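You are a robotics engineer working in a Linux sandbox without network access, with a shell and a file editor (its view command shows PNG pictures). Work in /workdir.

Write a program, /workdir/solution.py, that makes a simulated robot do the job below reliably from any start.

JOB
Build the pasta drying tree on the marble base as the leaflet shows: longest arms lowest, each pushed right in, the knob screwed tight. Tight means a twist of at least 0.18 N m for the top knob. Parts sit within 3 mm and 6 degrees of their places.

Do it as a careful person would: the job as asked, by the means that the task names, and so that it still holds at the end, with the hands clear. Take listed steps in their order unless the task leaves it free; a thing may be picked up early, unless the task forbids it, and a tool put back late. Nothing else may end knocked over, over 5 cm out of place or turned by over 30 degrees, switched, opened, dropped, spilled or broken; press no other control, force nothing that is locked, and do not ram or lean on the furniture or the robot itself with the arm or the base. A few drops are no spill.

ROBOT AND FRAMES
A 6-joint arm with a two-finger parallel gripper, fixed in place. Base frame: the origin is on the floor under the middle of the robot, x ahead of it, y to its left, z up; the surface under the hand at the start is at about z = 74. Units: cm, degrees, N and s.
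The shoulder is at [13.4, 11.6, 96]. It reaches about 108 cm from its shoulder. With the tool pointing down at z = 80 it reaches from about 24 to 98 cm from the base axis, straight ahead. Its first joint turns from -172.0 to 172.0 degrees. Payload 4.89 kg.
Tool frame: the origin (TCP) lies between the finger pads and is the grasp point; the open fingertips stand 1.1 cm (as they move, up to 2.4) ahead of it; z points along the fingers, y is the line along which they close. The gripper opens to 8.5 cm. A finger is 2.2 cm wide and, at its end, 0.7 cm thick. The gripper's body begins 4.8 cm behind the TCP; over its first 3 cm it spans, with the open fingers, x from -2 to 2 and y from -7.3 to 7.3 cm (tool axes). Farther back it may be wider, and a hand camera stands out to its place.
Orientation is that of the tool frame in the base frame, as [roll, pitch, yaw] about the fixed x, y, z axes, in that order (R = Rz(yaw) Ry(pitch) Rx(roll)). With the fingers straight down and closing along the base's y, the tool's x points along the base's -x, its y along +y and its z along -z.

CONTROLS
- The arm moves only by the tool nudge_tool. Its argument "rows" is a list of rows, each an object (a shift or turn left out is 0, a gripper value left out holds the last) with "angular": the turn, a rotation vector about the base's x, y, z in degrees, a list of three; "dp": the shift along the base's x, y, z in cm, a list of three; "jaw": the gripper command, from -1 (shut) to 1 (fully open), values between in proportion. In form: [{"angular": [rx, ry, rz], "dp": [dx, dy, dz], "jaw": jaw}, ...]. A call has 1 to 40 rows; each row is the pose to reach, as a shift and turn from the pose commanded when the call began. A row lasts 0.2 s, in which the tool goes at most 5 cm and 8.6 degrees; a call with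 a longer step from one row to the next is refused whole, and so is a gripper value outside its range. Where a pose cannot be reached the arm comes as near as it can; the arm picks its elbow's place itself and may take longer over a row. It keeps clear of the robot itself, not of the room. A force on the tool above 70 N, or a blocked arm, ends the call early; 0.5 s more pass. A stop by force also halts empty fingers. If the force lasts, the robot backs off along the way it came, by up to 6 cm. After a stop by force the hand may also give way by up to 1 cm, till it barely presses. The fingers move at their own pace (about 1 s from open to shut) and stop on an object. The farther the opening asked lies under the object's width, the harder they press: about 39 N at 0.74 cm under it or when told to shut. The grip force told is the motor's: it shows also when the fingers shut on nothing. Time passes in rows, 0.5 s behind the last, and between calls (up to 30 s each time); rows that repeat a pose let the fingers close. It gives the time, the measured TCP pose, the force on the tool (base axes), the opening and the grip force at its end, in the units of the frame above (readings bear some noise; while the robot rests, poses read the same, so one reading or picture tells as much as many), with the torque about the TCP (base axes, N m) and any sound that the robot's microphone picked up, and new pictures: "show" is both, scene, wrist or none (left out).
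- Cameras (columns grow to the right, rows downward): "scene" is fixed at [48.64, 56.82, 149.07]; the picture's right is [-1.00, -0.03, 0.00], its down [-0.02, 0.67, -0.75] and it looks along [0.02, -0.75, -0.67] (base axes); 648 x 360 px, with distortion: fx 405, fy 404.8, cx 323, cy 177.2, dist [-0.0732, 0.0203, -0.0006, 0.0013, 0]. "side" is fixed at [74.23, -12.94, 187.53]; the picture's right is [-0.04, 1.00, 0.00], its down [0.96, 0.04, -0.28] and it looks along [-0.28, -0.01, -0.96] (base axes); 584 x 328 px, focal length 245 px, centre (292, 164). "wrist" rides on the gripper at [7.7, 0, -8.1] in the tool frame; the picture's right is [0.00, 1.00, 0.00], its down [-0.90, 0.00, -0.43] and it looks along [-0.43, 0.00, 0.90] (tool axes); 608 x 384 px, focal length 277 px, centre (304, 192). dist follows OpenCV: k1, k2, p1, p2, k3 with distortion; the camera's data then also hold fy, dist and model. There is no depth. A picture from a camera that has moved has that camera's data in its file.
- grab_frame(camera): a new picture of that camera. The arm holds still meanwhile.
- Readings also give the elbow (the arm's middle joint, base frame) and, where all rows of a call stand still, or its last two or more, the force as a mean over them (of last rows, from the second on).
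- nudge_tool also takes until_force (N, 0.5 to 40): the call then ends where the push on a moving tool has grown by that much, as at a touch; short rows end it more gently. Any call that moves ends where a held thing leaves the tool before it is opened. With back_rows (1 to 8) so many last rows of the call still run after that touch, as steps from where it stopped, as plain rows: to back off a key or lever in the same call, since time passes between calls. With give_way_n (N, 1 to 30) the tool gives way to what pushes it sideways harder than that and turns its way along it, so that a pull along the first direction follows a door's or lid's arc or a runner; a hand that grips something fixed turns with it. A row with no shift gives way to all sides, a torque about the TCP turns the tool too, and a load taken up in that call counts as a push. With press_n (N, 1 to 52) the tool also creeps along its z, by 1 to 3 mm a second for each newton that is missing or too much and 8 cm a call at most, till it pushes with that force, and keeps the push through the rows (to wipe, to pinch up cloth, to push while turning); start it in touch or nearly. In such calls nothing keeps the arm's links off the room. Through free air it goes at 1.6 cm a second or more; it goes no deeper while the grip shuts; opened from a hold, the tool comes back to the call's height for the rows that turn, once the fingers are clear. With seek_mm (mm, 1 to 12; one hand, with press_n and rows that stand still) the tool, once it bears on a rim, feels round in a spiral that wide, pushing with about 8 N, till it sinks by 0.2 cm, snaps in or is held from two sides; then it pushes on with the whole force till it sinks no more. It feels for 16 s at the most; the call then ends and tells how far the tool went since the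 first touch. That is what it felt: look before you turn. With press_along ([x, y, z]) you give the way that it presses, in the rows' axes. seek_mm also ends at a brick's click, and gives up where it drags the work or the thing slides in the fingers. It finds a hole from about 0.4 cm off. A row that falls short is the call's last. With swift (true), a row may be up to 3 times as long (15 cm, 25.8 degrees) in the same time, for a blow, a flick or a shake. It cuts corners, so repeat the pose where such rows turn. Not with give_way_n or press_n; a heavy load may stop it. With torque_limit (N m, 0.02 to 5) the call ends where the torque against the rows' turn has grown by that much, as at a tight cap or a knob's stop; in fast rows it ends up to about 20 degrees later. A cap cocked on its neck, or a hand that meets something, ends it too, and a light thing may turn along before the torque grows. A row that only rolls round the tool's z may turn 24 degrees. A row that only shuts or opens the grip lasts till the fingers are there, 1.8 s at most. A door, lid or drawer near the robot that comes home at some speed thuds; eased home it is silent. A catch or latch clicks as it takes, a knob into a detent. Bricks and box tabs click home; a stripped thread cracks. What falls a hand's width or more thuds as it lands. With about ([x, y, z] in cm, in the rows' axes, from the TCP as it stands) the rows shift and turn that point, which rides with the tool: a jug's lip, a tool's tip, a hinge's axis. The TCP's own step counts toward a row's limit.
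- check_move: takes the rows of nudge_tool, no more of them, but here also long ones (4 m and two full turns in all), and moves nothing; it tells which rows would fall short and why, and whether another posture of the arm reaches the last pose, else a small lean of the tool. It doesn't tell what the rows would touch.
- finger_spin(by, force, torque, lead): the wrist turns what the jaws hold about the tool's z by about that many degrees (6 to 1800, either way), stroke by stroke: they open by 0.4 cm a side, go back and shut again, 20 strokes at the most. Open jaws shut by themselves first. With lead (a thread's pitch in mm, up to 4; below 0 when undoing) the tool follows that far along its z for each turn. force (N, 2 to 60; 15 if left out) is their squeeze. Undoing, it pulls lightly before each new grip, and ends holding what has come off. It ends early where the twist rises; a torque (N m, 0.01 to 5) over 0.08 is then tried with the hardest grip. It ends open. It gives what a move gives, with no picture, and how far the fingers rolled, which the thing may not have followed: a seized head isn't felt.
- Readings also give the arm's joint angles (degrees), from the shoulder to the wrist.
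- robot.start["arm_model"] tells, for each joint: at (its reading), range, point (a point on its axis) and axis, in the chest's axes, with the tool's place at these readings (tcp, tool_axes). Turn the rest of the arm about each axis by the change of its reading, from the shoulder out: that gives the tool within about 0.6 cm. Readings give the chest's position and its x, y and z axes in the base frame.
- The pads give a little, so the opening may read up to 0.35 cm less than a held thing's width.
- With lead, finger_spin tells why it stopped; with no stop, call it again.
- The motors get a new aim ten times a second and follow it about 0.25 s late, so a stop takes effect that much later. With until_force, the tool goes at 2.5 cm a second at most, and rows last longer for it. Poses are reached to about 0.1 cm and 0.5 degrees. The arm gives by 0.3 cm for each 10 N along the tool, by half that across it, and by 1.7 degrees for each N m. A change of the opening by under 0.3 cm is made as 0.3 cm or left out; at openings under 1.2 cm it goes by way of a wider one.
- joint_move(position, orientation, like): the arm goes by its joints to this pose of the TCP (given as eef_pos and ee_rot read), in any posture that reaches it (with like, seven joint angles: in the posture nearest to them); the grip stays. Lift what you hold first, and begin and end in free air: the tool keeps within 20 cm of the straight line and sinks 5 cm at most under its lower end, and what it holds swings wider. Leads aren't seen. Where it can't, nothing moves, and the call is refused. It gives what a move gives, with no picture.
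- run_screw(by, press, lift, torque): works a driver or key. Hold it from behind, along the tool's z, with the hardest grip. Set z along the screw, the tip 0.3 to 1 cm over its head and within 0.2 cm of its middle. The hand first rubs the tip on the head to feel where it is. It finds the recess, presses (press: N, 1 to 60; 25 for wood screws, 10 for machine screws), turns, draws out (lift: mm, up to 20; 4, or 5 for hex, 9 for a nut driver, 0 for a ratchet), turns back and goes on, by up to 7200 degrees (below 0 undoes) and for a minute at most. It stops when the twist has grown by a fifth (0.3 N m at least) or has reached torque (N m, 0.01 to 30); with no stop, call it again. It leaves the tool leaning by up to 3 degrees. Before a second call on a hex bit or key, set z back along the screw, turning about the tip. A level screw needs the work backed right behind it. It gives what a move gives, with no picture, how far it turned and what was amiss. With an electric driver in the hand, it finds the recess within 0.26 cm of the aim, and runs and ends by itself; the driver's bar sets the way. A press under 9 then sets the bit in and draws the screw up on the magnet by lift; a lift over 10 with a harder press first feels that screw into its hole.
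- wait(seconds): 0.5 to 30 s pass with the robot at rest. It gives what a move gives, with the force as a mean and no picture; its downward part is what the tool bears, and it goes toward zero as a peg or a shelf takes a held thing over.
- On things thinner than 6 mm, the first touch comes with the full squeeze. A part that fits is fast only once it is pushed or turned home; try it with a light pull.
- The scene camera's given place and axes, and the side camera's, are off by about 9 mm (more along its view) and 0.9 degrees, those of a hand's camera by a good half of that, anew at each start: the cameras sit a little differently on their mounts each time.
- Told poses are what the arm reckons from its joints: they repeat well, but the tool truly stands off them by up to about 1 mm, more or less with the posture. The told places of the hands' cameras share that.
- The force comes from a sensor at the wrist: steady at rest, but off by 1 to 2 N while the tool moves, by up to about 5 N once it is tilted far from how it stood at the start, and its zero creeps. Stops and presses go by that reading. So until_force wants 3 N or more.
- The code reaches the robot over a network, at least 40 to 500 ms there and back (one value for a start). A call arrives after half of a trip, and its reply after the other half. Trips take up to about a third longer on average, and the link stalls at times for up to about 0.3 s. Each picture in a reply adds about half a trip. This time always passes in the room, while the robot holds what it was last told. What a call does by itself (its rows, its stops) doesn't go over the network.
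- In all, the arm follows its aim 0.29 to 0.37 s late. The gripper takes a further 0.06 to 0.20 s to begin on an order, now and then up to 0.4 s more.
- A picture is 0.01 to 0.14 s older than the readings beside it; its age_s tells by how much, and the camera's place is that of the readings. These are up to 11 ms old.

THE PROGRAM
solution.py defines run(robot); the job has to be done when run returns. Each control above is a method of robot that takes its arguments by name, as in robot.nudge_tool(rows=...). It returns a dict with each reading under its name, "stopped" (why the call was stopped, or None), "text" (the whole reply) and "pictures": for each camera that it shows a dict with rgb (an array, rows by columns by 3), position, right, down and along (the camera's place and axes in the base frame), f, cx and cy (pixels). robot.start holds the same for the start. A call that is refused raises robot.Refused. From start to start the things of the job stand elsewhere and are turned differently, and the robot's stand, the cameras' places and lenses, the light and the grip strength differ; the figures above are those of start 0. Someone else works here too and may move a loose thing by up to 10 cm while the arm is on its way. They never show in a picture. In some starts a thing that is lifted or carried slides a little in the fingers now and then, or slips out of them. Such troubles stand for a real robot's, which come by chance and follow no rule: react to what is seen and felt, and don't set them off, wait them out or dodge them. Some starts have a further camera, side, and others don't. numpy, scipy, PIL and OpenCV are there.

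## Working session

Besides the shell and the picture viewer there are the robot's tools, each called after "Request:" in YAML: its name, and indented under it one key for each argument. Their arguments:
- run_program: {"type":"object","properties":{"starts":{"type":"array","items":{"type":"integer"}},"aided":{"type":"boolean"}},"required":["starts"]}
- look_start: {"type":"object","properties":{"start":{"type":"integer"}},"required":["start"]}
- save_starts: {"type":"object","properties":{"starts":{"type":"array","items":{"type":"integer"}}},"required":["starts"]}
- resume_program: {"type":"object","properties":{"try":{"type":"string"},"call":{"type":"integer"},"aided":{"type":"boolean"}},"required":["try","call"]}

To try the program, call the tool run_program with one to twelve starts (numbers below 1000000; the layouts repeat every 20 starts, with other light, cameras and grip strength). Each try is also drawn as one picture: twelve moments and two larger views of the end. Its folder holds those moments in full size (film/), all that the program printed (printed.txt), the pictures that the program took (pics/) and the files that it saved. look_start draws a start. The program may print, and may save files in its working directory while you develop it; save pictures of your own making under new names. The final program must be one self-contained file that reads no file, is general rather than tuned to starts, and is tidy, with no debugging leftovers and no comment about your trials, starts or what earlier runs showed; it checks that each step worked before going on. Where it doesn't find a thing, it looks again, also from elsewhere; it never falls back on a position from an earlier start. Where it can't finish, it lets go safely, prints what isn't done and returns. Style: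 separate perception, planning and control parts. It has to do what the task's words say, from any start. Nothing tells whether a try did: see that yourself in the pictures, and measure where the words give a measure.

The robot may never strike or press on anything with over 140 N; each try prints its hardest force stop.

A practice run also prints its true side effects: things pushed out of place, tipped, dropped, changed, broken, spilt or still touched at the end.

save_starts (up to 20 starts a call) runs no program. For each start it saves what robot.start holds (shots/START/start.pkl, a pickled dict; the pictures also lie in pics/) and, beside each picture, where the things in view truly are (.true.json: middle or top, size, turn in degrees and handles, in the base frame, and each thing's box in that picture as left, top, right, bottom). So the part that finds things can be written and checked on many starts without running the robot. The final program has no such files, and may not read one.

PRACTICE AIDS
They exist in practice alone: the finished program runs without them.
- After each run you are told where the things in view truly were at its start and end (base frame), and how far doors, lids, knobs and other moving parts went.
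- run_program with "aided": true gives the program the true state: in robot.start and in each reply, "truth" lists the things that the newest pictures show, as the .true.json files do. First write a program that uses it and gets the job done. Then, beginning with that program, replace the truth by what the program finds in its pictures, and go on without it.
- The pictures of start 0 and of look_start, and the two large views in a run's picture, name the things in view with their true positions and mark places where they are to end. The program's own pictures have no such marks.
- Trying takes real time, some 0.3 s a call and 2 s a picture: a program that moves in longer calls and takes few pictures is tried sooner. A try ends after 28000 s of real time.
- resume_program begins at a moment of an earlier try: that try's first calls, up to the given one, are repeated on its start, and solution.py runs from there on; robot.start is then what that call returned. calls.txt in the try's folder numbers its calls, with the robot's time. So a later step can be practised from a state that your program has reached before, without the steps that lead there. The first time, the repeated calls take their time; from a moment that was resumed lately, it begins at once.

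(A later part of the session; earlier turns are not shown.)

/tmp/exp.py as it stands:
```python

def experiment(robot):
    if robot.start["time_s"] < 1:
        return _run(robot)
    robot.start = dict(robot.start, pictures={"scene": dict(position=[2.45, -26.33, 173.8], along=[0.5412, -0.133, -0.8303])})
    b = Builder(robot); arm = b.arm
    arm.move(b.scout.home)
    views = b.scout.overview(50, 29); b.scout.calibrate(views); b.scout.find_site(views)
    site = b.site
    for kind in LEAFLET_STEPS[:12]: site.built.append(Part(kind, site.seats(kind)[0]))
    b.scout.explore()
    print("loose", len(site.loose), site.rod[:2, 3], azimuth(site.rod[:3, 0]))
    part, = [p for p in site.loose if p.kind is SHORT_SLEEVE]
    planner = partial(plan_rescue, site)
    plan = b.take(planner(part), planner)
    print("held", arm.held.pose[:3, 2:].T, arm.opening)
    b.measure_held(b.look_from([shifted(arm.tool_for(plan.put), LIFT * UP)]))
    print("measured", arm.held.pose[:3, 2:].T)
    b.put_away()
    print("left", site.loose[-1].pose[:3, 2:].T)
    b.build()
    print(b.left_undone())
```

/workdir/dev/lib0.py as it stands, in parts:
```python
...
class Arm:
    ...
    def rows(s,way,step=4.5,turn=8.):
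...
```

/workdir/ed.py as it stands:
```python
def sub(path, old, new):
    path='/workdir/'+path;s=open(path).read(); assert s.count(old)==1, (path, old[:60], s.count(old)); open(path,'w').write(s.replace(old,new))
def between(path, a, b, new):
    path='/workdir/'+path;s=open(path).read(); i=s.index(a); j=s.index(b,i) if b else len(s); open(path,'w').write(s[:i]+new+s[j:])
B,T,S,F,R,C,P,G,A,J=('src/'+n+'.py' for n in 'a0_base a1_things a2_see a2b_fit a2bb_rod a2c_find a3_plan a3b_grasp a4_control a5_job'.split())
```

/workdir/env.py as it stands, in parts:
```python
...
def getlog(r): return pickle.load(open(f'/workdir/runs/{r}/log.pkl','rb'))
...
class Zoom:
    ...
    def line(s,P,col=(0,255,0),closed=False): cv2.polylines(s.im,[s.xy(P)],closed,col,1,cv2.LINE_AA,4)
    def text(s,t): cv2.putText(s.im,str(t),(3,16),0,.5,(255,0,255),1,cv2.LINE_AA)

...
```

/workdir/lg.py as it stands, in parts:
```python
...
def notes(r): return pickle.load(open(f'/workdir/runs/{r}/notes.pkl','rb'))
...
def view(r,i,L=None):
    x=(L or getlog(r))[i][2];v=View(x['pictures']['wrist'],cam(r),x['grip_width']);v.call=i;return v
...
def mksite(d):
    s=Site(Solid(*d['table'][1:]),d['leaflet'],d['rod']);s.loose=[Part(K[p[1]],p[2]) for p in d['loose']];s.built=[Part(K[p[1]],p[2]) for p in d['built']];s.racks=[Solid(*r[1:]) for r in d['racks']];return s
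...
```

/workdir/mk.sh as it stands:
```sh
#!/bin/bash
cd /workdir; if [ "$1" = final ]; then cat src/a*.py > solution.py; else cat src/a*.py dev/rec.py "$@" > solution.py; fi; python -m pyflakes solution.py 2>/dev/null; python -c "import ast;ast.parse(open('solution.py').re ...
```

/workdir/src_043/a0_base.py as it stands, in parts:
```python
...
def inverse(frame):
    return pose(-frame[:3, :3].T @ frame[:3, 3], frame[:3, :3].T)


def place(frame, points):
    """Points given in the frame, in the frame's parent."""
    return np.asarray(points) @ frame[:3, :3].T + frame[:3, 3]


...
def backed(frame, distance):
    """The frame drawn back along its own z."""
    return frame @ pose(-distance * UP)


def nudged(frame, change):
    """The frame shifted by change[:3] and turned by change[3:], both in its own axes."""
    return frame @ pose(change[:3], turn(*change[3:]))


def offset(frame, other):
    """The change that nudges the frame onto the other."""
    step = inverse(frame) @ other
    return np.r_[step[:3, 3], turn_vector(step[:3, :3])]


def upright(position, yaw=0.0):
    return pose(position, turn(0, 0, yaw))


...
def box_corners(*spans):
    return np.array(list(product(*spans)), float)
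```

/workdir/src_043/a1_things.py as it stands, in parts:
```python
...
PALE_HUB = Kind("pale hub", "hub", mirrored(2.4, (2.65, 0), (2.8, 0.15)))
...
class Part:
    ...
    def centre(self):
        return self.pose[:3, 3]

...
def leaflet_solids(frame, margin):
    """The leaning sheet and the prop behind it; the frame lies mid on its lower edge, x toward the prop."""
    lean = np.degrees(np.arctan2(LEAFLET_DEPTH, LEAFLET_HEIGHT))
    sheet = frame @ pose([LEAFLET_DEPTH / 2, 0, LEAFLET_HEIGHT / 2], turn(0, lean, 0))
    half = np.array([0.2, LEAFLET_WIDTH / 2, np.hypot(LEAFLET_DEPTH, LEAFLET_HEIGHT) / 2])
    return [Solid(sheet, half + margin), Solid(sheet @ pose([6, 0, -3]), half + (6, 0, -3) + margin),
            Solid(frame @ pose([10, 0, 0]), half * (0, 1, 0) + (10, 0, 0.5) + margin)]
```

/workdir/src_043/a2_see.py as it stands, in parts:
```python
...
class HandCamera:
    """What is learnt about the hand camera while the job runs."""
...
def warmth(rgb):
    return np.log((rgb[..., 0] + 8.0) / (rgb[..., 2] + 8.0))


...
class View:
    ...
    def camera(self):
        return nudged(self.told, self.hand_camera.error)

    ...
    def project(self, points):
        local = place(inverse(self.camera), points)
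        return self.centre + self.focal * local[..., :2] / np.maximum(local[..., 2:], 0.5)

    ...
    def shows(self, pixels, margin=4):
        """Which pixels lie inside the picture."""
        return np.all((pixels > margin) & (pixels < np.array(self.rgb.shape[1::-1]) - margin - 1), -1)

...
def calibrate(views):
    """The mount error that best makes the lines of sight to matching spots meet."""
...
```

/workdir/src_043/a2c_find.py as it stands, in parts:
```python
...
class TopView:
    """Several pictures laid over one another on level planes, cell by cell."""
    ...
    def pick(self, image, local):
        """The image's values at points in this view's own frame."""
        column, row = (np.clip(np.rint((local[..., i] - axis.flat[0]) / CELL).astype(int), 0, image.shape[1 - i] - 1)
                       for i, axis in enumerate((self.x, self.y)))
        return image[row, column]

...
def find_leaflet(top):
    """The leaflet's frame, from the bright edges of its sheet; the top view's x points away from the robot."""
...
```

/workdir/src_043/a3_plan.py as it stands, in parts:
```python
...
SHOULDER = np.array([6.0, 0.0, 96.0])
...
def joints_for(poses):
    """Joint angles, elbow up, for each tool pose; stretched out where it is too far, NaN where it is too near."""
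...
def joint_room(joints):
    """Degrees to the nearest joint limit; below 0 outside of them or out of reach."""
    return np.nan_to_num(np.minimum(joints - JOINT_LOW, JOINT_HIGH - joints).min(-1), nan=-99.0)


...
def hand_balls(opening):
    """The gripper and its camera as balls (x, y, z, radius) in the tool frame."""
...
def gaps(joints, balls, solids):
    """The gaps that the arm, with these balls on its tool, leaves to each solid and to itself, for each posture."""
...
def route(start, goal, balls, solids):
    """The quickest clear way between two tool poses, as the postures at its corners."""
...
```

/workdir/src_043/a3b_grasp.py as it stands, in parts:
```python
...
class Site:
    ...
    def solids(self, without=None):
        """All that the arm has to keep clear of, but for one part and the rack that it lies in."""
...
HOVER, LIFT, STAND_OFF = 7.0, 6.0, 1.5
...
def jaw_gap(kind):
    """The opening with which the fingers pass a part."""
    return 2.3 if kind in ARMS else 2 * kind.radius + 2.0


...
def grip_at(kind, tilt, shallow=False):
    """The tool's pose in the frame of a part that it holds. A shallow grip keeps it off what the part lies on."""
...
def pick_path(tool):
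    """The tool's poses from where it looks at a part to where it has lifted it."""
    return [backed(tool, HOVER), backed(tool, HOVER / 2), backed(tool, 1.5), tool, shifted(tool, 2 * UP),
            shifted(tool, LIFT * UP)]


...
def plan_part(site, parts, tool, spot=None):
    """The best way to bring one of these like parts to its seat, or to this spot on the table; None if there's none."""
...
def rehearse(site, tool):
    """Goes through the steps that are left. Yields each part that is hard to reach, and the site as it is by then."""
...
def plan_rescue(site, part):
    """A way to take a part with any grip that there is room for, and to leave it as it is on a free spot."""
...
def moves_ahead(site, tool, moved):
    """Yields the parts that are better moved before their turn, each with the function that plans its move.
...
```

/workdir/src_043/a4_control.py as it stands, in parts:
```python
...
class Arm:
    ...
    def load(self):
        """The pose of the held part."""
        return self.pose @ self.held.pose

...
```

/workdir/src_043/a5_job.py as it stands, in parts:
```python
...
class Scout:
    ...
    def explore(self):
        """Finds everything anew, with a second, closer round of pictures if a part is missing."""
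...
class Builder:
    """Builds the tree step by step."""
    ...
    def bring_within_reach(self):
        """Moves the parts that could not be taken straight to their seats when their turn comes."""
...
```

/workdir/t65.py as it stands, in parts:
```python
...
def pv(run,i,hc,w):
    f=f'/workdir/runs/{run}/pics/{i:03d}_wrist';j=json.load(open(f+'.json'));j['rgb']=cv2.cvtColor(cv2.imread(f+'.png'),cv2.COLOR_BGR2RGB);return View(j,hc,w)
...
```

View /workdir/v/a.png

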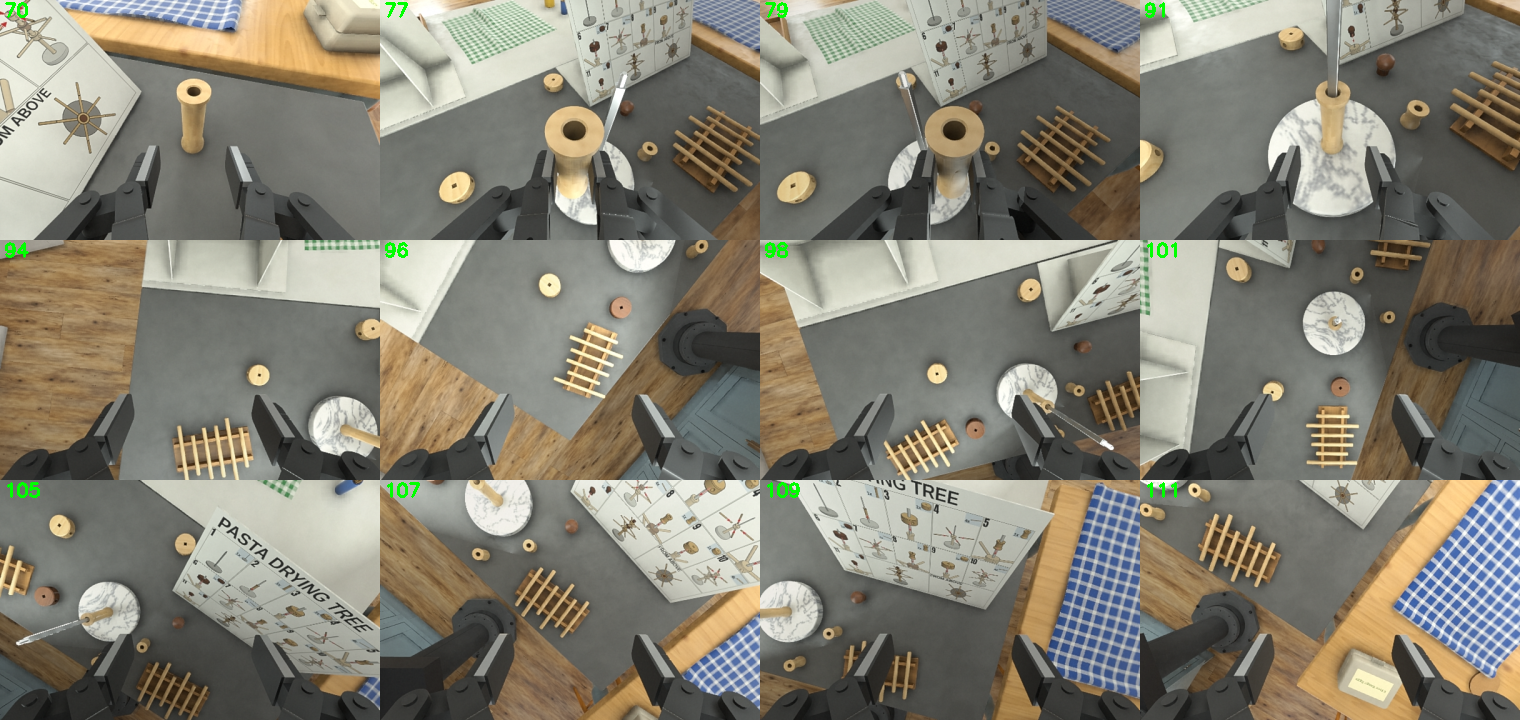

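```bash
cd /workdir; cat src/a3_plan.py | sed -n 1,135p
```

```text
# ======================================================================================
# Planning: kinematics, clearances, routes and grasps.
# ======================================================================================

SHOULDER = np.array([6.0, 0.0, 96.0])
UPPER_ARM, FOREARM, SIDE_STEP, WRIST_STEP, HAND_LENGTH = 42.5, 39.2, 13.4, 10.0, 24.21
# Narrower than the joints' own ranges where the arm would stretch out, or meet itself or the robot's mast.
JOINT_LOW = np.array([-104.5, -20.0, 6.0, -62.0, 18.0, -173.0])
JOINT_HIGH = np.array([35.0, 108.0, 152.0, 265.0, 142.0, 173.0])


def forward(joints):
    """For rows of six joint angles: the tool poses, and the corners of the arm from shoulder to wrist."""
    _, lift, bend, pitch, swing, roll = np.radians(joints).T[..., None]
    out = heading(joints[:, 0])
    side = np.cross(UP, out)
    elbow = SHOULDER + UPPER_ARM * (np.sin(lift) * out + np.cos(lift) * UP)
    forearm_end = elbow + FOREARM * (np.sin(lift + bend) * out + np.cos(lift + bend) * UP)
    slope = lift + bend - pitch
    ahead = np.cos(slope) * out - np.sin(slope) * UP
    wrist = forearm_end + SIDE_STEP * side + WRIST_STEP * ahead
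    z = np.cross(side, ahead) * np.sin(swing) + side * np.cos(swing)
    x = -ahead * np.cos(roll) - np.cross(z, ahead) * np.sin(roll)
    poses = np.tile(np.eye(4), (len(joints), 1, 1))
    poses[:, :3] = np.stack([x, np.cross(z, x), z, wrist + HAND_LENGTH * z], -1)
    corners = [SHOULDER + SIDE_STEP * side, elbow + SIDE_STEP * side, elbow, forearm_end,
               forearm_end + SIDE_STEP * side, wrist]
    return poses, np.stack(corners, 1)


def joints_for(poses):
    """Joint angles, elbow up, for each tool pose; stretched out where it is too far, NaN where it is too near."""
    poses = np.asarray(poses)
    x, z = poses[:, :3, 0], poses[:, :3, 2]
    wrist = poses[:, :3, 3] - HAND_LENGTH * z - SHOULDER
    with np.errstate(invalid="ignore"):
        base = np.arctan2(wrist[:, 1], wrist[:, 0]) - np.arcsin(SIDE_STEP / np.hypot(*wrist[:, :2].T))
        out = heading(np.degrees(base))
        swing = np.arccos(dot(z, np.cross(UP, out)))
        slope = np.arctan2(-dot(z, out), -z[:, 2])
        ahead = np.cos(slope)[:, None] * out - np.sin(slope)[:, None] * UP
        end = wrist - WRIST_STEP * ahead
    reach, height = dot(end, out), end[:, 2]
    cosine = (reach ** 2 + height ** 2 - UPPER_ARM ** 2 - FOREARM ** 2) / (2 * UPPER_ARM * FOREARM)
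    bend = np.arccos(np.clip(cosine, -1, 1))
    lift = np.arctan2(reach, height) - np.arctan2(FOREARM * np.sin(bend), UPPER_ARM + FOREARM * np.cos(bend))
    roll = np.arctan2(-dot(x, np.cross(z, ahead)), -dot(x, ahead))
    return np.degrees(np.stack([base, lift, bend, lift + bend - slope, swing, roll], -1))


def joint_room(joints):
    """Degrees to the nearest joint limit; below 0 outside of them or out of reach."""
    return np.nan_to_num(np.minimum(joints - JOINT_LOW, JOINT_HIGH - joints).min(-1), nan=-99.0)


FREE = 3.0  # a gap that is as good as any wider one
STAND = Solid(upright(SHOULDER - 30 * UP), (21.0, 24.0))
MAST_HEAD = Solid(upright((-4.0, -16.0, 153.5)), (7.5, 6.5))
# The arm as balls: (link, share of the way along it, shift to its left, radius). Its long links are wider than high.
ARM_BALLS = np.array([(0, s, left, 6.0) for s in (0.4, 0.55, 0.7, 0.85) for left in (-1.5, 1.5)]
                     + [(1, s, 0, 7.0) for s in (-0.1, 0.4, 0.9)]
                     + [(2, s, left, 5.9 - 1.2 * s) for s in np.linspace(0.1, 0.9, 10) for left in (-1.75, 1.75)]
                     + [(3, s, 0, 4.7) for s in (-0.18, 0.1, 0.4, 0.7, 1)]
                     + [(4, s, 0, 4.7) for s in (-0.25, 0.35, 0.7, 1)])


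def hand_balls(opening):
    """The gripper and its camera as balls (x, y, z, radius) in the tool frame."""
    gap, tip = opening / 2, fingertip(opening)
    pad = [(0, 0), (0.75, 0), (1.25, 0.7), (1.25, 1.7), (1.25, 2.7), (1.25, 3.7), (0, 1.5)]
    knuckle = 4.4 + opening / 8
    finger = [(x, gap + y, tip - back, 0.05) for x in (-1.1, -0.37, 0.37, 1.1) for y, back in pad]
    finger += [(0, gap + 0.9, tip - 4.4, 1.6), (0, (gap + 0.9 + knuckle) / 2, (tip - 10.9) / 2, 2.1),
               (0, knuckle, -6.5, 2.3), (0, 2.2, -7.0, 2.7)]
    body = [(0, 0, -6.8, 2.5), (0, 0, -10, 4.3), (8.2, 0, -9.2, 2.0), (5.5, 0, -10, 1.8), (-4, 0, -9.7, 2.8)]
    body += [(0, 0, z, 4.6) for z in (-13.5, -17, -20.5, -26.6)]
    return np.vstack([finger, np.array(finger) * (1, -1, 1, 1), body])


def segment_distance(points, start, end):
    along = (end - start)[:, None]
    share = np.clip(dot(points - start[:, None], along) / dot(along, along), 0, 1)
    return np.linalg.norm(points - start[:, None] - share[..., None] * along, axis=-1)


def gaps(joints, balls, solids):
    """The gaps that the arm, with these balls on its tool, leaves to each solid and to itself, for each posture."""
    poses, corners = forward(joints)
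    hand = balls[:, :3] @ poses[:, :3, :3].transpose(0, 2, 1) + poses[:, None, :3, 3]
    link, share, left = ARM_BALLS[:, 0].astype(int), ARM_BALLS[:, 1:2], ARM_BALLS[:, 2:3]
    arm = corners[:, link] * (1 - share) + corners[:, link + 1] * share + left * heading(joints[:, :1] + 90)
    points, radii = np.concatenate([arm, hand], 1), np.r_[ARM_BALLS[:, 3], balls[:, 3]]
    middles = points.mean(0)
    reach = np.linalg.norm(points - middles, axis=-1).max(0) + radii + FREE
    found = [(solid.distance(points[:, near]) - radii[near]).min(1, initial=FREE)
             for solid in [*solids, MAST_HEAD] for near in [solid.distance(middles) < reach]]
    wrist = np.argmax(link == 3)
    found.append((STAND.distance(points[:, wrist:]) - radii[wrist:]).min(1))
    for link, radius in ((0, 7.0), (2, 5.0)):
        found.append((segment_distance(hand, corners[:, link], corners[:, link + 1]) - radius - balls[:, 3]).min(1))
    return np.array(found)


def clearance(joints, balls, solids):
    return gaps(joints, balls, solids).min(0)


def sweep(start, end, step):
    """Postures from one to another, about step degrees apart."""
    return np.linspace(start, end, int(np.abs(end - start).max() / step) + 2)


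def effort(start, end):
    return np.abs((end - start) * (2.0, 2.0, 1.5, 1.0, 1.0, 1.0)).max(-1)


def exits(start, balls, solids, sidestep=True):
    """Clear ways from a posture into the free air above it, each as the postures at its corners."""
    tool = forward(start[None])[0][0]
    least = min(clearance(start[None], balls, solids)[0] - 0.15, 1.0)

    def clear(via):
        room = clearance(sweep(start, via, 1.5), balls, solids) if joint_room(via) > -1.5 else [-1]
        return min(room) > least and room[-1] > 1.5

    inward = unit((SHOULDER - tool[:3, 3]) * (1, 1, 0))
    moves = [rise * UP + pull * inward - back * tool[:3, 2] for rise, (pull, back)
             in product((0, 5, 11, 18, 27, 38), ((0, 0), (0, 6), (8, 0), (18, 0), (30, 0), (-8, 0)))]
    found = [[start, via] for via in joints_for([shifted(tool, move) for move in moves]) if clear(via)]
    if sidestep and not any(forward(way[-1][None])[0][0, 2, 3] > TABLE + 34 for way in found):
        steps = np.random.default_rng(0).normal(size=(150, 6)) * (4, 6, 8, 10, 10, 10)
        for via in islice(filter(clear, start + steps), 5):
            found += [[start] + way for way in exits(via, balls, solids, False)]
    return found
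```

```bash
cd /workdir; cat > t69.py <<'E'
from lg import *
r='039_start1056';N=notes(r)
x=[x for x in N if x[1]=='>step' and x[2][0]=='pale hub'][0]
site=mksite(x[3]['site']);tool=x[3]['pose']
hub=min([p for p in site.loose if p.kind is PALE_HUB],key=lambda p:np.linalg.norm(p.centre[:2]-(74.6,-59.6)));print(hub.centre)
hub.pose=upright((76.3,-69.1,75.2),74)
print('in leaflet frame',place(inverse(site.leaflet),hub.centre),'dist',np.hypot(*(hub.centre-SHOULDER)[:2]), 'table',place(inverse(site.table.frame),hub.centre))
if __name__=='__main__':
  print(plan_part(site,[hub],tool),plan_rescue(site,hub))
  S=site.solids(hub)
  for tilt in (20,28,36,44,52,60,68):
    g=grip_at(PALE_HUB,tilt,True);rows=[]
    for yaw in range(0,360,3):
        path=pick_path(upright(hub.centre,yaw)@g);J=joints_for(path);room=joint_room(J).min()
        if room>0:
            G=gaps(J,hand_balls(jaw_gap(PALE_HUB)),S).min(1);rows.append((G[1:].min().round(2),yaw,int(G[1:].argmin()+1),room.round(1),G[4:7].round(1),G[0].round(2)))
    print(tilt,len(rows),sorted(rows,key=lambda r:-r[0])[:2])
E
python t69.py; grep -n "def find_leaflet" -A32 src/a2c_find.py
```

```text
[ 86.75  -36.432  75.173]
in leaflet frame [12.062 25.145  1.2  ] dist 98.5743374311996 table [20.4   -5.889  3.2  ]
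None None
20 22 [(np.float64(-1.66), 279, 4, np.float64(3.3), array([-1.7, -1.7,  0.2]), np.float64(1.18)), (np.float64(-1.93), 282, 4, np.float64(7.1), array([-1.9, -1.9,  0.1]), np.float64(1.18))]
28 32 [(np.float64(-0.34), 264, 5, np.float64(5.3), array([ 0.4, -0.3,  0.7]), np.float64(1.13)), (np.float64(-0.52), 267, 5, np.float64(10.7), array([ 0.1, -0.5,  0.6]), np.float64(1.13))]
36 36 [(np.float64(-0.57), 270, 5, np.float64(24.0), array([ 0.3, -0.6,  0.5]), np.float64(1.06)), (np.float64(-0.73), 267, 27, np.float64(21.0), array([ 0.6, -0.4,  0.6]), np.float64(1.06))]
44 36 [(np.float64(-2.14), 273, 27, np.float64(23.3), array([ 0.3, -0.6,  0.3]), np.float64(0.98)), (np.float64(-2.24), 270, 27, np.float64(21.3), array([ 0.6, -0.5,  0.4]), np.float64(0.98))]
52 37 [(np.float64(-3.0), 273, 27, np.float64(17.9), array([ 0.6, -0.5,  0.3]), np.float64(0.88)), (np.float64(-3.9), 255, 27, np.float64(5.8), array([2. , 0.5, 1.2]), np.float64(0.88))]
60 34 [(np.float64(-4.43), 276, 28, np.float64(15.7), array([ 0.5, -0.6,  0.1]), np.float64(-0.08)), (np.float64(-4.52), 285, 28, np.float64(8.5), array([-0.4, -1. , -0.3]), np.float64(-0.53))]
68 29 [(np.float64(-5.12), 270, 28, np.float64(5.5), array([ 1.3, -0.2,  0.3]), np.float64(-4.07)), (np.float64(-5.12), 273, 28, np.float64(8.7), array([ 1. , -0.3,  0.1]), np.float64(-4.25))]
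83:def find_leaflet(top):
84-    """The leaflet's frame, from the bright edges of its sheet; the top view's x points away from the robot."""
85-    heights = (0.0, 4.0, 9.0, 14.0)
86-    layers = [cv2.GaussianBlur(top.layer(height).bright, (0, 0), 1.0) for height in heights]
87-    half = LEAFLET_WIDTH / 2
88-    edge = [(0, (0, y), (1, 0)) for y in np.linspace(2 - half, half - 2, 12)]
89-    edge += [(level, (height * LEAFLET_DEPTH / LEAFLET_HEIGHT, side * half), (0, -side))
90-             for level, height in enumerate(heights) for side in (1, -1) if level]
91-
92-    def score(places, reach):
93-        ahead, left = heading(places[:, 2])[:, :2], heading(places[:, 2] + 90)[:, :2]
94-        total = 0
95-        for level, (x, y), (dx, dy) in edge:
96-            inside, outside = (top.pick(layers[level], places[:, :2] + (x + d * dx) * ahead + (y + d * dy) * left)
97-                               for d in (reach, -reach))
98-            total += np.clip(inside - outside, -0.3, 0.3)
99-        return total / len(edge)
100-
101-    places = box_corners(top.x[0, ::5], top.y[::5, 0], np.arange(-60, 61, 3))
102-    best = places[score(places, 1.3).argmax()]
103-    places = best + box_corners(*[np.arange(-2, 2.1, 0.25)] * 2, np.arange(-4, 4.1, 0.5))
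104-    scores = score(places, 0.5)
105-    x, y, yaw = places[scores.argmax()]
106-    return top.frame @ upright((x, y, 0), yaw) if scores.max() > 0.12 else None
107-
108-
109-def pair_of_edges(image, apart, length):
110-    """How well two edges run along the rows, with a plain stretch inside each, round each half-centimetre cell."""
111-    step = cv2.blur(np.roll(image, 1, 0) - np.roll(image, -1, 0), (15, 1))
112-    edges = cv2.blur(np.minimum(np.linalg.norm(step, axis=-1), 0.25), (int(2 * length), 1))
113-    return sum(np.roll(edges, side * int(apart), 0) - np.roll(edges, side * int(apart - 4), 0) / 2 for side in (1, -1))
114-
115-
```

```bash
cd /workdir; cat > t70.py <<'E'
from t65 import *
run='043_start1076';hc=HandCamera()
vs=[pv(run,i,hc,8.53) for i in (5,8,10,13,17,20,22,25,28,30,33,35,38,40)]
hc.cast=float(np.median([warmth(v.smooth[60:230:4,200:400:4]) for v in vs[:8]]));hc.error=calibrate(vs)
from lg import notes,mksite
x=[x for x in notes('039_start1056') if x[1]=='>step'][0][3];site=mksite(x['site'])
v2=[pv(run,i,hc,8.53) for i in (94,96,98,101,105,107,109,111)]
lf=find_leaflet(TopView(v2,x['area'],(60,85)));print(offset(site.leaflet,lf),place(inverse(lf),(76.3,-69.1,75.2)));pickle.dump(lf,open('/tmp/lf.pkl','wb'))
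out=[]
for i in (98,101,91):
    v=pv(run,i,hc,8.53);z=Zoom(v,v.project(np.array([70,-72,78.]))+(20,10),200,150,3)
    for s,c in zip(leaflet_solids(lf,0),((0,255,0),(255,0,0),(0,0,255))):
        C=box_corners(*[(-h,h) for h in s.half]);P=place(s.frame,C)
        for a in range(8):
            for b in range(a):
                if (C[a]!=C[b]).sum()==1:
                    L=np.linspace(P[a],P[b],30);L=L[place(inverse(v.camera),L)[:,2]>2]
                    if len(L)>1: z.line(v.project(L),c)
    out.append(z.im[...,::-1])
cv2.imwrite('v/a.png',np.hstack(out))
E
python t70.py
```

```text
[-0.368 -0.075  0.     0.     0.    -0.5  ] [12.21  25.328  1.2  ]
```

View /workdir/v/a.png

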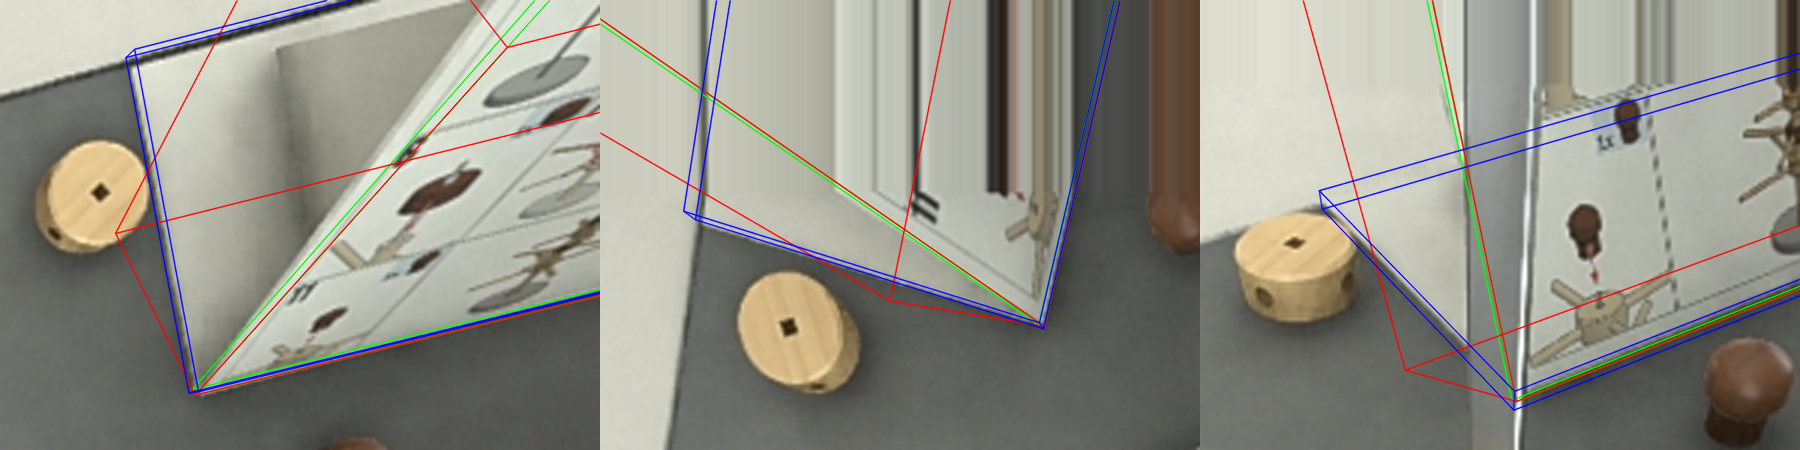

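```bash
cd /workdir; python - <<'E'
from ed import *
sub(T,'''    """The leaning sheet and the prop behind it; the frame lies mid on its lower edge, x toward the prop."""''','''    """The leaning sheet, its narrower prop and its foot; the frame lies mid on the lower edge, x toward the prop."""''')
sub(T,'half + (6, 0, -3) + margin','half + (6, -4, -3) + margin')
E
cat > t71.py <<'E'
from lg import *
x=[x for x in notes('039_start1056') if x[1]=='>step'][0][3];tool=x['pose']
lf=pickle.load(open('/tmp/lf.pkl','rb'));rng=np.random.default_rng(0)
for k in range(5):
    site=mksite(x['site']);site.leaflet=nudged(lf,(k>0)*rng.normal(size=6)*(.3,.3,0,0,0,.5))
    hub=min([p for p in site.loose if p.kind is PALE_HUB],key=lambda p:np.linalg.norm(p.centre[:2]-(74.6,-59.6)))
    hub.pose=upright((76.3,-69.1,75.2),74);t=time.time()
    p=plan_part(site,[hub],tool);print(k,'direct',p and round(p.cost,1),end=' ')
    for part,planner in moves_ahead(site,tool,[]):
        if part is hub:
            p=planner(part);print('staging',p and (round(p.cost,1),p.put[:2,3].round(),np.degrees(np.arccos(-(p.pick@p.grip)[2,2])).round()),end=' ')
            if p:
                r=route(tool,backed(p.pick@p.grip,HOVER),hand_balls(7.6),site.solids());print('route',len(r),end='');break
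    print(' ',round(time.time()-t))
E
python t71.py
cat > t72.py <<'E'
from lg import *
out=[];best=[]
for s in range(1052,1064):
    r=f'039_start{s}';L=getlog(r);x=[x for x in notes(r) if x[1]=='>step'][0][3];lf=x['site']['leaflet']
    for i,(n,k,y) in enumerate(L):
        if i and 'wrist' in (y.get('pictures') or {}):
            v=view(r,i,L);e=place(inverse(lf),v.camera[:3,3])
            for sd in (1,-1):
                p=place(lf,(12,sd*17,4.));q=v.project(p)
                if v.shows(q,50) and place(inverse(v.camera),p)[2]>5: best.append((sd,(sd*e[1]-21+e[0]*.5)/np.linalg.norm(e-(12,sd*17,4)),r,i))
for sd in (1,-1):
  for _,sc,r,i in sorted([b for b in best if b[0]==sd],key=lambda b:-b[1])[:2]:
    v=view(r,i);lf=[x for x in notes(r) if x[1]=='>step'][0][3]['site']['leaflet'];z=Zoom(v,v.project(place(lf,(12,sd*17,8.))),190,190,2)
    s=leaflet_solids(lf,0)[1];C=box_corners(*[(-h,h) for h in s.half]);P=place(s.frame,C)
    for a in range(8):
        for b in range(a):
            if (C[a]!=C[b]).sum()==1 and C[a][1]*sd>0 and C[b][1]*sd>0: z.line(v.project(np.linspace(P[a],P[b],9)),(255,0,0))
    z.text(sd);out.append(z.im[...,::-1])
cv2.imwrite('v/a.png',np.hstack(out))
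E
timeout 100 python t72.py
```

```text
0 direct None staging (np.float64(6.0), array([ 91., -38.]), np.float64(28.0)) route 4  3
1 direct None staging (np.float64(8.0), array([ 91., -38.]), np.float64(28.0)) route 4  3
2 direct None staging (np.float64(5.7), array([ 91., -38.]), np.float64(28.0)) route 4  3
3 direct None staging (np.float64(8.1), array([ 91., -38.]), np.float64(28.0)) route 4  3
4 direct None staging (np.float64(6.2), array([ 91., -38.]), np.float64(28.0)) route 4  3
```

View /workdir/v/a.png

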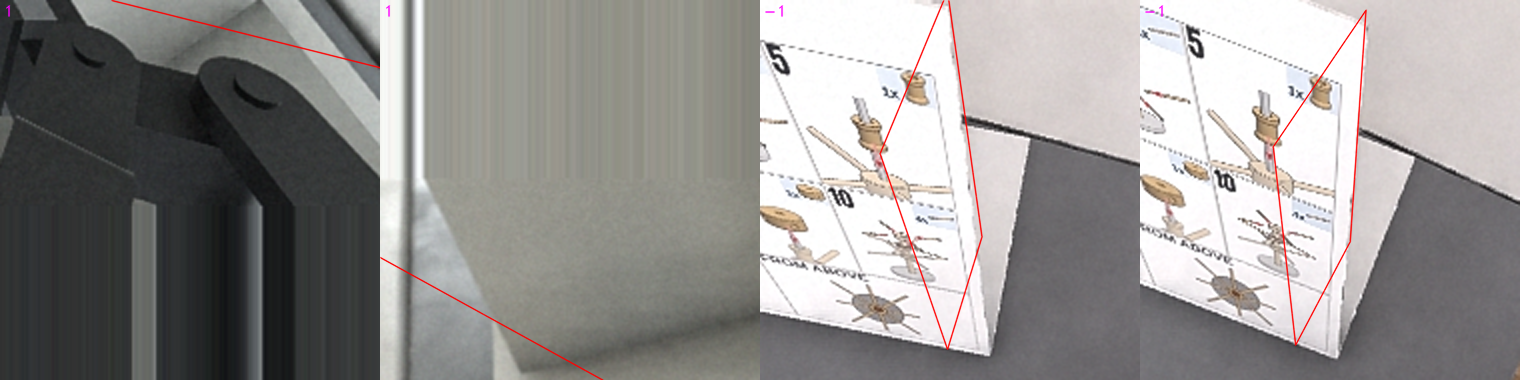

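```bash
cd /workdir; sed -n 26,46p runs/043_start1076/calls.txt | awk '{printf "%s:%s ", $1,$2}'; python - <<'E'
import json
j=json.load(open('/workdir/runs/043_start1076/pics/000_scene.json'))
open('/tmp/exp.py','w').write(f'''
def experiment(robot):
    robot.start = dict(robot.start, pictures={{"scene": dict(position={j['position']}, along={j['along']})}})
    b = Builder(robot)
    b.scout.explore()
    hubs = lambda: [p.centre.round(1) for p in b.site.loose if p.kind is PALE_HUB]
    print(len(b.site.loose), hubs())
    b.bring_within_reach()
    print(hubs(), [p.kind.name for p, _ in rehearse(b.site, b.arm.pose)])
''')
E
./mk.sh /tmp/exp.py
```

```text
26:53.3 27:54.2 28:56.8 29:57.7 30:60.2 31:61.2 32:62.4 33:90.9 34:91.9 35:96.1 36:97.1 37:99.3 38:100.2 39:102.3 40:103.2 41:105.4 42:106.3 43:111.2 44:115.1 45:116.1 46:118.3 
```

Request:
resume_program:
  try: "043_start1076"
  call: 38

```text
start 1076: the program ran to its end; ended at 213 s after 45 calls; force stops 0; side effects: none; picture: runs/044_start1076/film.png
truly, at the start (base frame, cm): marble base middle [61.5, -44.5, 88.0], turned 47.0 degrees; long sleeve middle [32.0, -80.9, 79.0], turned 103.0 degrees; pale hub middle [74.6, -59.6, 75.2], turned 70.0 degrees; long arm middle [83.4, -7.1, 76.1], turned -31.0 degrees; long arm middle [37.3, -54.1, 76.1], turned -36.0 degrees; long arm middle [76.9, -18.1, 76.1], turned -31.0 degrees; long arm middle [33.5, -59.3, 76.1], turned -36.0 degrees; short sleeve middle [48.0, -38.8, 75.8], turned -21.0 degrees; dark hub middle [68.8, -27.6, 75.2], turned 143.0 degrees; medium arm middle [80.1, -12.6, 76.1], turned -31.0 degrees; medium arm middle [29.7, -64.5, 76.1], turned -36.0 degrees; medium arm middle [39.2, -51.6, 76.1], turned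 -36.0 degrees; medium arm middle [78.5, -15.4, 76.1], turned -31.0 degrees; short sleeve middle [50.3, -52.3, 75.8], turned 128.0 degrees; pale hub middle [86.8, -36.5, 75.2], turned 132.0 degrees; short arm middle [75.2, -20.9, 76.1], turned -31.0 degrees
truly, at the end (base frame, cm): marble base middle [61.5, -44.5, 88.0], turned 47.0 degrees; long sleeve middle [32.0, -80.9, 79.0], turned 103.0 degrees; pale hub middle [96.1, -24.1, 75.2], turned 125.0 degrees; long arm middle [83.4, -7.1, 76.1], turned -31.0 degrees; long arm middle [37.3, -54.1, 76.1], turned -36.0 degrees; long arm middle [76.9, -18.1, 76.1], turned -31.0 degrees; long arm middle [33.5, -59.3, 76.1], turned -36.0 degrees; short sleeve middle [48.0, -38.8, 75.8], turned -21.0 degrees; dark hub middle [68.8, -27.6, 75.2], turned 143.0 degrees; medium arm middle [80.1, -12.6, 76.1], turned -31.0 degrees; medium arm middle [29.7, -64.5, 76.1], turned -36.0 degrees; medium arm middle [39.2, -51.6, 76.1], turned -36.0 degrees; medium arm middle [78.5, -15.4, 76.1], turned -31.0 degrees; short sleeve middle [50.3, -52.3, 75.8], turned 128.0 degrees; pale hub middle [86.8, -36.5, 75.2], turned 132.0 degrees; short arm middle [75.2, -20.9, 76.1], turned -31.0 degrees
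19 [array([ 86.9, -36.4,  75.3]), array([ 76.5, -69.1,  75.2])]
[array([ 86.9, -36.4,  75.3]), array([ 96.2, -23.9,  75.2])] []
```

```bash
cd /workdir; ./mk.sh final; python unused.py; awk 'length>120' solution.py | wc -l; grep -c "pickle\|experiment\|truth" solution.py; diff solution.py runs/043_start1077/solution.py; cp -r src src_045
```

```text
unused: ['run']
undefined: set()
0
0
249c249
<     """The leaning sheet, its narrower prop and its foot; the frame lies mid on the lower edge, x toward the prop."""
---
>     """The leaning sheet and the prop behind it; the frame lies mid on its lower edge, x toward the prop."""
253c253
<     return [Solid(sheet, half + margin), Solid(sheet @ pose([6, 0, -3]), half + (6, -4, -3) + margin),
---
>     return [Solid(sheet, half + margin), Solid(sheet @ pose([6, 0, -3]), half + (6, 0, -3) + margin),
```

Request:
run_program:
  starts: [1088,1089,1090,1096]

```text
start 1088: the program ran to its end; ended at 1103 s after 422 calls; force stops 0; side effects: none; picture: runs/045_start1088/film.png
truly, at the start (base frame, cm): marble base middle [49.8, -35.8, 88.0], turned -148.0 degrees; long sleeve middle [33.3, -67.1, 79.0], turned 144.0 degrees; pale hub middle [75.0, -29.8, 75.2], turned -8.0 degrees; long arm middle [86.6, -1.7, 76.1], turned -56.0 degrees; long arm middle [28.1, -50.0, 76.1], turned -41.0 degrees; long arm middle [75.9, -8.8, 76.1], turned -56.0 degrees; long arm middle [24.0, -54.9, 76.1], turned -41.0 degrees; short sleeve middle [44.6, -62.1, 75.8], turned -26.0 degrees; dark hub middle [64.4, -21.2, 75.2], turned 54.0 degrees; medium arm middle [81.2, -5.3, 76.1], turned -56.0 degrees; medium arm middle [19.8, -59.7, 76.1], turned -41.0 degrees; medium arm middle [30.2, -47.6, 76.1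], turned -41.0 degrees; medium arm middle [78.6, -7.1, 76.1], turned -56.0 degrees; short sleeve middle [58.1, -48.9, 75.8], turned 133.0 degrees; pale hub middle [86.8, -25.2, 75.2], turned 176.0 degrees; short arm middle [73.3, -10.6, 76.1], turned -56.0 degrees
truly, at the end (base frame, cm): marble base middle [49.8, -35.8, 88.0], turned -148.0 degrees; long sleeve middle [49.8, -35.8, 81.4], turned -152.0 degrees; pale hub middle [49.8, -35.8, 99.6], turned -104.0 degrees; long arm middle [51.9, -27.2, 87.3], turned -104.0 degrees; long arm middle [47.7, -44.3, 87.3], turned -104.0 degrees; long arm middle [41.3, -33.8, 87.3], turned 167.0 degrees; long arm middle [58.4, -37.9, 87.3], turned -14.0 degrees; short sleeve middle [49.8, -35.8, 96.6], turned 81.0 degrees; dark hub middle [49.8, -35.8, 93.6], turned 32.0 degrees; medium arm middle [46.0, -29.6, 93.4], turned -59.0 degrees; medium arm middle [56.1, -32.1, 93.4], turned 31.0 degrees; medium arm middle [43.6, -39.6, 93.4], turned -149.0 degrees; medium arm middle [53.6, -42.1, 93.4], turned -59.0 degrees; short sleeve middle [49.8, -35.8, 90.6], turned 37.0 degrees; pale hub middle [49.9, -35.8, 87.6], turned 77.0 degrees; short arm middle [51.2, -30.2, 99.4], turned -104.0 degrees
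The tree is built and its knob is tight.

start 1089: the program ran to its end; ended at 1139 s after 429 calls; force stops 0; side effects: none; picture: runs/045_start1089/film.png
truly, at the start (base frame, cm): marble base middle [59.5, -39.4, 88.0], turned 124.0 degrees; long sleeve middle [12.8, -71.3, 79.0], turned -53.0 degrees; pale hub middle [44.6, -31.3, 75.2], turned -152.0 degrees; long arm middle [80.6, -4.2, 76.1], turned -46.0 degrees; long arm middle [31.5, -54.9, 76.1], turned -49.0 degrees; long arm middle [71.4, -13.1, 76.1], turned -46.0 degrees; long arm middle [26.7, -59.1, 76.1], turned -49.0 degrees; short sleeve middle [44.4, -55.8, 75.8], turned 175.0 degrees; dark hub middle [79.6, -23.6, 75.2], turned -123.0 degrees; medium arm middle [76.0, -8.7, 76.1], turned -46.0 degrees; medium arm middle [21.8, -63.3, 76.1], turned -49.0 degrees; medium arm middle [33.9, -52.8, 76.1], turned -49.0 degrees; medium arm middle [73.7, -10.9, 76.1], turned -46.0 degrees; short sleeve middle [36.6, -38.2, 75.8], turned -66.0 degrees; pale hub middle [73.6, -30.9, 75.2], turned -75.0 degrees; short arm middle [69.1, -15.3, 76.1], turned -46.0 degrees
truly, at the end (base frame, cm): marble base middle [59.5, -39.4, 88.0], turned 124.0 degrees; long sleeve middle [59.6, -39.5, 81.4], turned -4.0 degrees; pale hub middle [59.5, -39.4, 99.6], turned 169.0 degrees; long arm middle [61.3, -30.8, 87.3], turned -102.0 degrees; long arm middle [50.9, -37.8, 87.3], turned -11.0 degrees; long arm middle [57.8, -48.1, 87.3], turned -102.0 degrees; long arm middle [68.2, -41.1, 87.3], turned 169.0 degrees; short sleeve middle [59.5, -39.5, 90.6], turned 153.0 degrees; dark hub middle [59.5, -39.4, 93.6], turned -56.0 degrees; medium arm middle [63.4, -45.6,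 93.4], turned 122.0 degrees; medium arm middle [55.3, -33.4, 93.4], turned 125.0 degrees; medium arm middle [65.7, -35.4, 93.4], turned 33.0 degrees; medium arm middle [53.4, -43.5, 93.4], turned -146.0 degrees; short sleeve middle [59.5, -39.4, 96.6], turned -107.0 degrees; pale hub middle [59.5, -39.5, 87.6], turned -101.0 degrees; short arm middle [60.7, -33.7, 99.4], turned -102.0 degrees
Setback: the dark hub is not where it was.
The tree is built and its knob is tight.

start 1090: the program ran to its end; ended at 1170 s after 415 calls; force stops 0; side effects: none; picture: runs/045_start1090/film.png
truly, at the start (base frame, cm): marble base middle [52.4, -46.9, 88.0], turned -29.0 degrees; long sleeve middle [34.0, -50.3, 79.0], turned -130.0 degrees; pale hub middle [79.2, -59.3, 75.2], turned -155.0 degrees; long arm middle [88.5, -8.9, 76.1], turned -37.0 degrees; long arm middle [31.6, -62.9, 76.1], turned -32.0 degrees; long arm middle [80.7, -19.1, 76.1], turned -37.0 degrees; long arm middle [28.2, -68.3, 76.1], turned -32.0 degrees; short sleeve middle [48.3, -65.9, 75.8], turned -158.0 degrees; dark hub middle [67.9, -29.4, 75.2], turned -180.0 degrees; medium arm middle [84.6, -14.0, 76.1], turned -37.0 degrees; medium arm middle [24.8, -73.7, 76.1], turned -32.0 degrees; medium arm middle [33.3, -60.2, 76.1], turned -32.0 degrees; medium arm middle [82.7, -16.5, 76.1], turned -37.0 degrees; short sleeve middle [38.0, -80.0, 75.8], turned -61.0 degrees; pale hub middle [88.6, -31.1, 75.2], turned 75.0 degrees; short arm middle [78.8, -21.6, 76.1], turned -37.0 degrees
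truly, at the end (base frame, cm): marble base middle [52.4, -46.9, 88.0], turned -29.0 degrees; long sleeve middle [52.4, -46.9, 81.4], turned -147.0 degrees; pale hub middle [52.4, -46.9, 87.6], turned -74.0 degrees; long arm middle [49.9, -38.4, 87.3], turned -73.0 degrees; long arm middle [60.9, -44.5, 87.3], turned 16.0 degrees; long arm middle [54.7, -55.4, 87.3], turned -75.0 degrees; long arm middle [43.9, -49.1, 87.3], turned -165.0 degrees; short sleeve middle [52.4, -46.9, 96.6], turned -176.0 degrees; dark hub middle [52.4, -46.9, 93.6], turned 61.0 degrees; medium arm middle [46.0, -43.3, 93.4], turned -29.0 degrees; medium arm middle [56.0, -40.5, 93.4], turned 61.0 degrees; medium arm middle [48.8, -53.2, 93.4], turned -120.0 degrees; medium arm middle [58.8, -50.5, 93.4], turned -29.0 degrees; short sleeve middle [52.4, -46.9, 90.6], turned -4.0 degrees; pale hub middle [52.4, -46.8, 99.6], turned -165.0 degrees; short arm middle [53.8, -52.5, 99.4], turned -77.0 degrees
The tree is built and its knob is tight.

start 1096: the program ran to its end; ended at 1198 s after 420 calls; force stops 0; side effects: none; picture: runs/045_start1096/film.png
truly, at the start (base frame, cm): marble base middle [61.5, -44.5, 88.0], turned 47.0 degrees; long sleeve middle [32.0, -80.9, 79.0], turned 103.0 degrees; pale hub middle [74.6, -59.6, 75.2], turned 70.0 degrees; long arm middle [83.4, -7.1, 76.1], turned -31.0 degrees; long arm middle [37.3, -54.1, 76.1], turned -36.0 degrees; long arm middle [76.9, -18.1, 76.1], turned -31.0 degrees; long arm middle [33.5, -59.3, 76.1], turned -36.0 degrees; short sleeve middle [48.0, -38.8, 75.8], turned -21.0 degrees; dark hub middle [68.8, -27.6, 75.2], turned 143.0 degrees; medium arm middle [80.1, -12.6, 76.1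], turned -31.0 degrees; medium arm middle [29.7, -64.5, 76.1], turned -36.0 degrees; medium arm middle [39.2, -51.6, 76.1], turned -36.0 degrees; medium arm middle [78.5, -15.4, 76.1], turned -31.0 degrees; short sleeve middle [50.3, -52.3, 75.8], turned 128.0 degrees; pale hub middle [86.8, -36.5, 75.2], turned 132.0 degrees; short arm middle [75.2, -20.9, 76.1], turned -31.0 degrees
truly, at the end (base frame, cm): marble base middle [61.5, -44.5, 88.0], turned 47.0 degrees; long sleeve middle [61.4, -44.4, 81.4], turned 146.0 degrees; pale hub middle [61.5, -44.5, 87.6], turned 93.0 degrees; long arm middle [61.8, -53.3, 87.3], turned -88.0 degrees; long arm middle [52.7, -45.0, 87.3], turned 3.0 degrees; long arm middle [70.3, -43.9, 87.3], turned 4.0 degrees; long arm middle [61.1, -35.7, 87.3], turned 93.0 degrees; short sleeve middle [61.5, -44.5, 96.6], turned -19.0 degrees; dark hub middle [61.5, -44.5, 93.6], turned 137.0 degrees; medium arm middle [56.1, -39.5, 93.4], turned 137.0 degrees; medium arm middle [66.5, -39.1, 93.4], turned 47.0 degrees; medium arm middle [56.6, -49.9, 93.4], turned -132.0 degrees; medium arm middle [66.9, -49.4, 93.4], turned -42.0 degrees; short sleeve middle [61.5, -44.5, 90.6], turned 101.0 degrees; pale hub middle [61.5, -44.4, 99.6], turned 92.0 degrees; short arm middle [67.3, -44.2, 99.4], turned 3.0 degrees
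Setback: the pale hub is not where it was.
The tree is built and its knob is tight.
```

```bash
cd /workdir; cmp solution.py runs/045_start1096/solution.py && echo same; python - <<'E'
import cv2,numpy as np,glob
runs=[f'043_start{s}' for s in range(1082,1088)]+[f'045_start{s}' for s in (1088,1089,1090,1096)]
ims=[]
for r in runs:
    f=sorted(glob.glob(f'runs/{r}/pics/*_wrist.png'))[-2]
    im=cv2.resize(cv2.imread(f)[20:300,174:434],None,fx=1.25,fy=1.25,interpolation=cv2.INTER_CUBIC)
    cv2.putText(im,r[-4:],(4,16),0,0.6,(0,255,0),2);ims.append(im)
cv2.imwrite('v/a.png',np.vstack([np.hstack(ims[:5]),np.hstack(ims[5:])]))
E
```

```text
same
```

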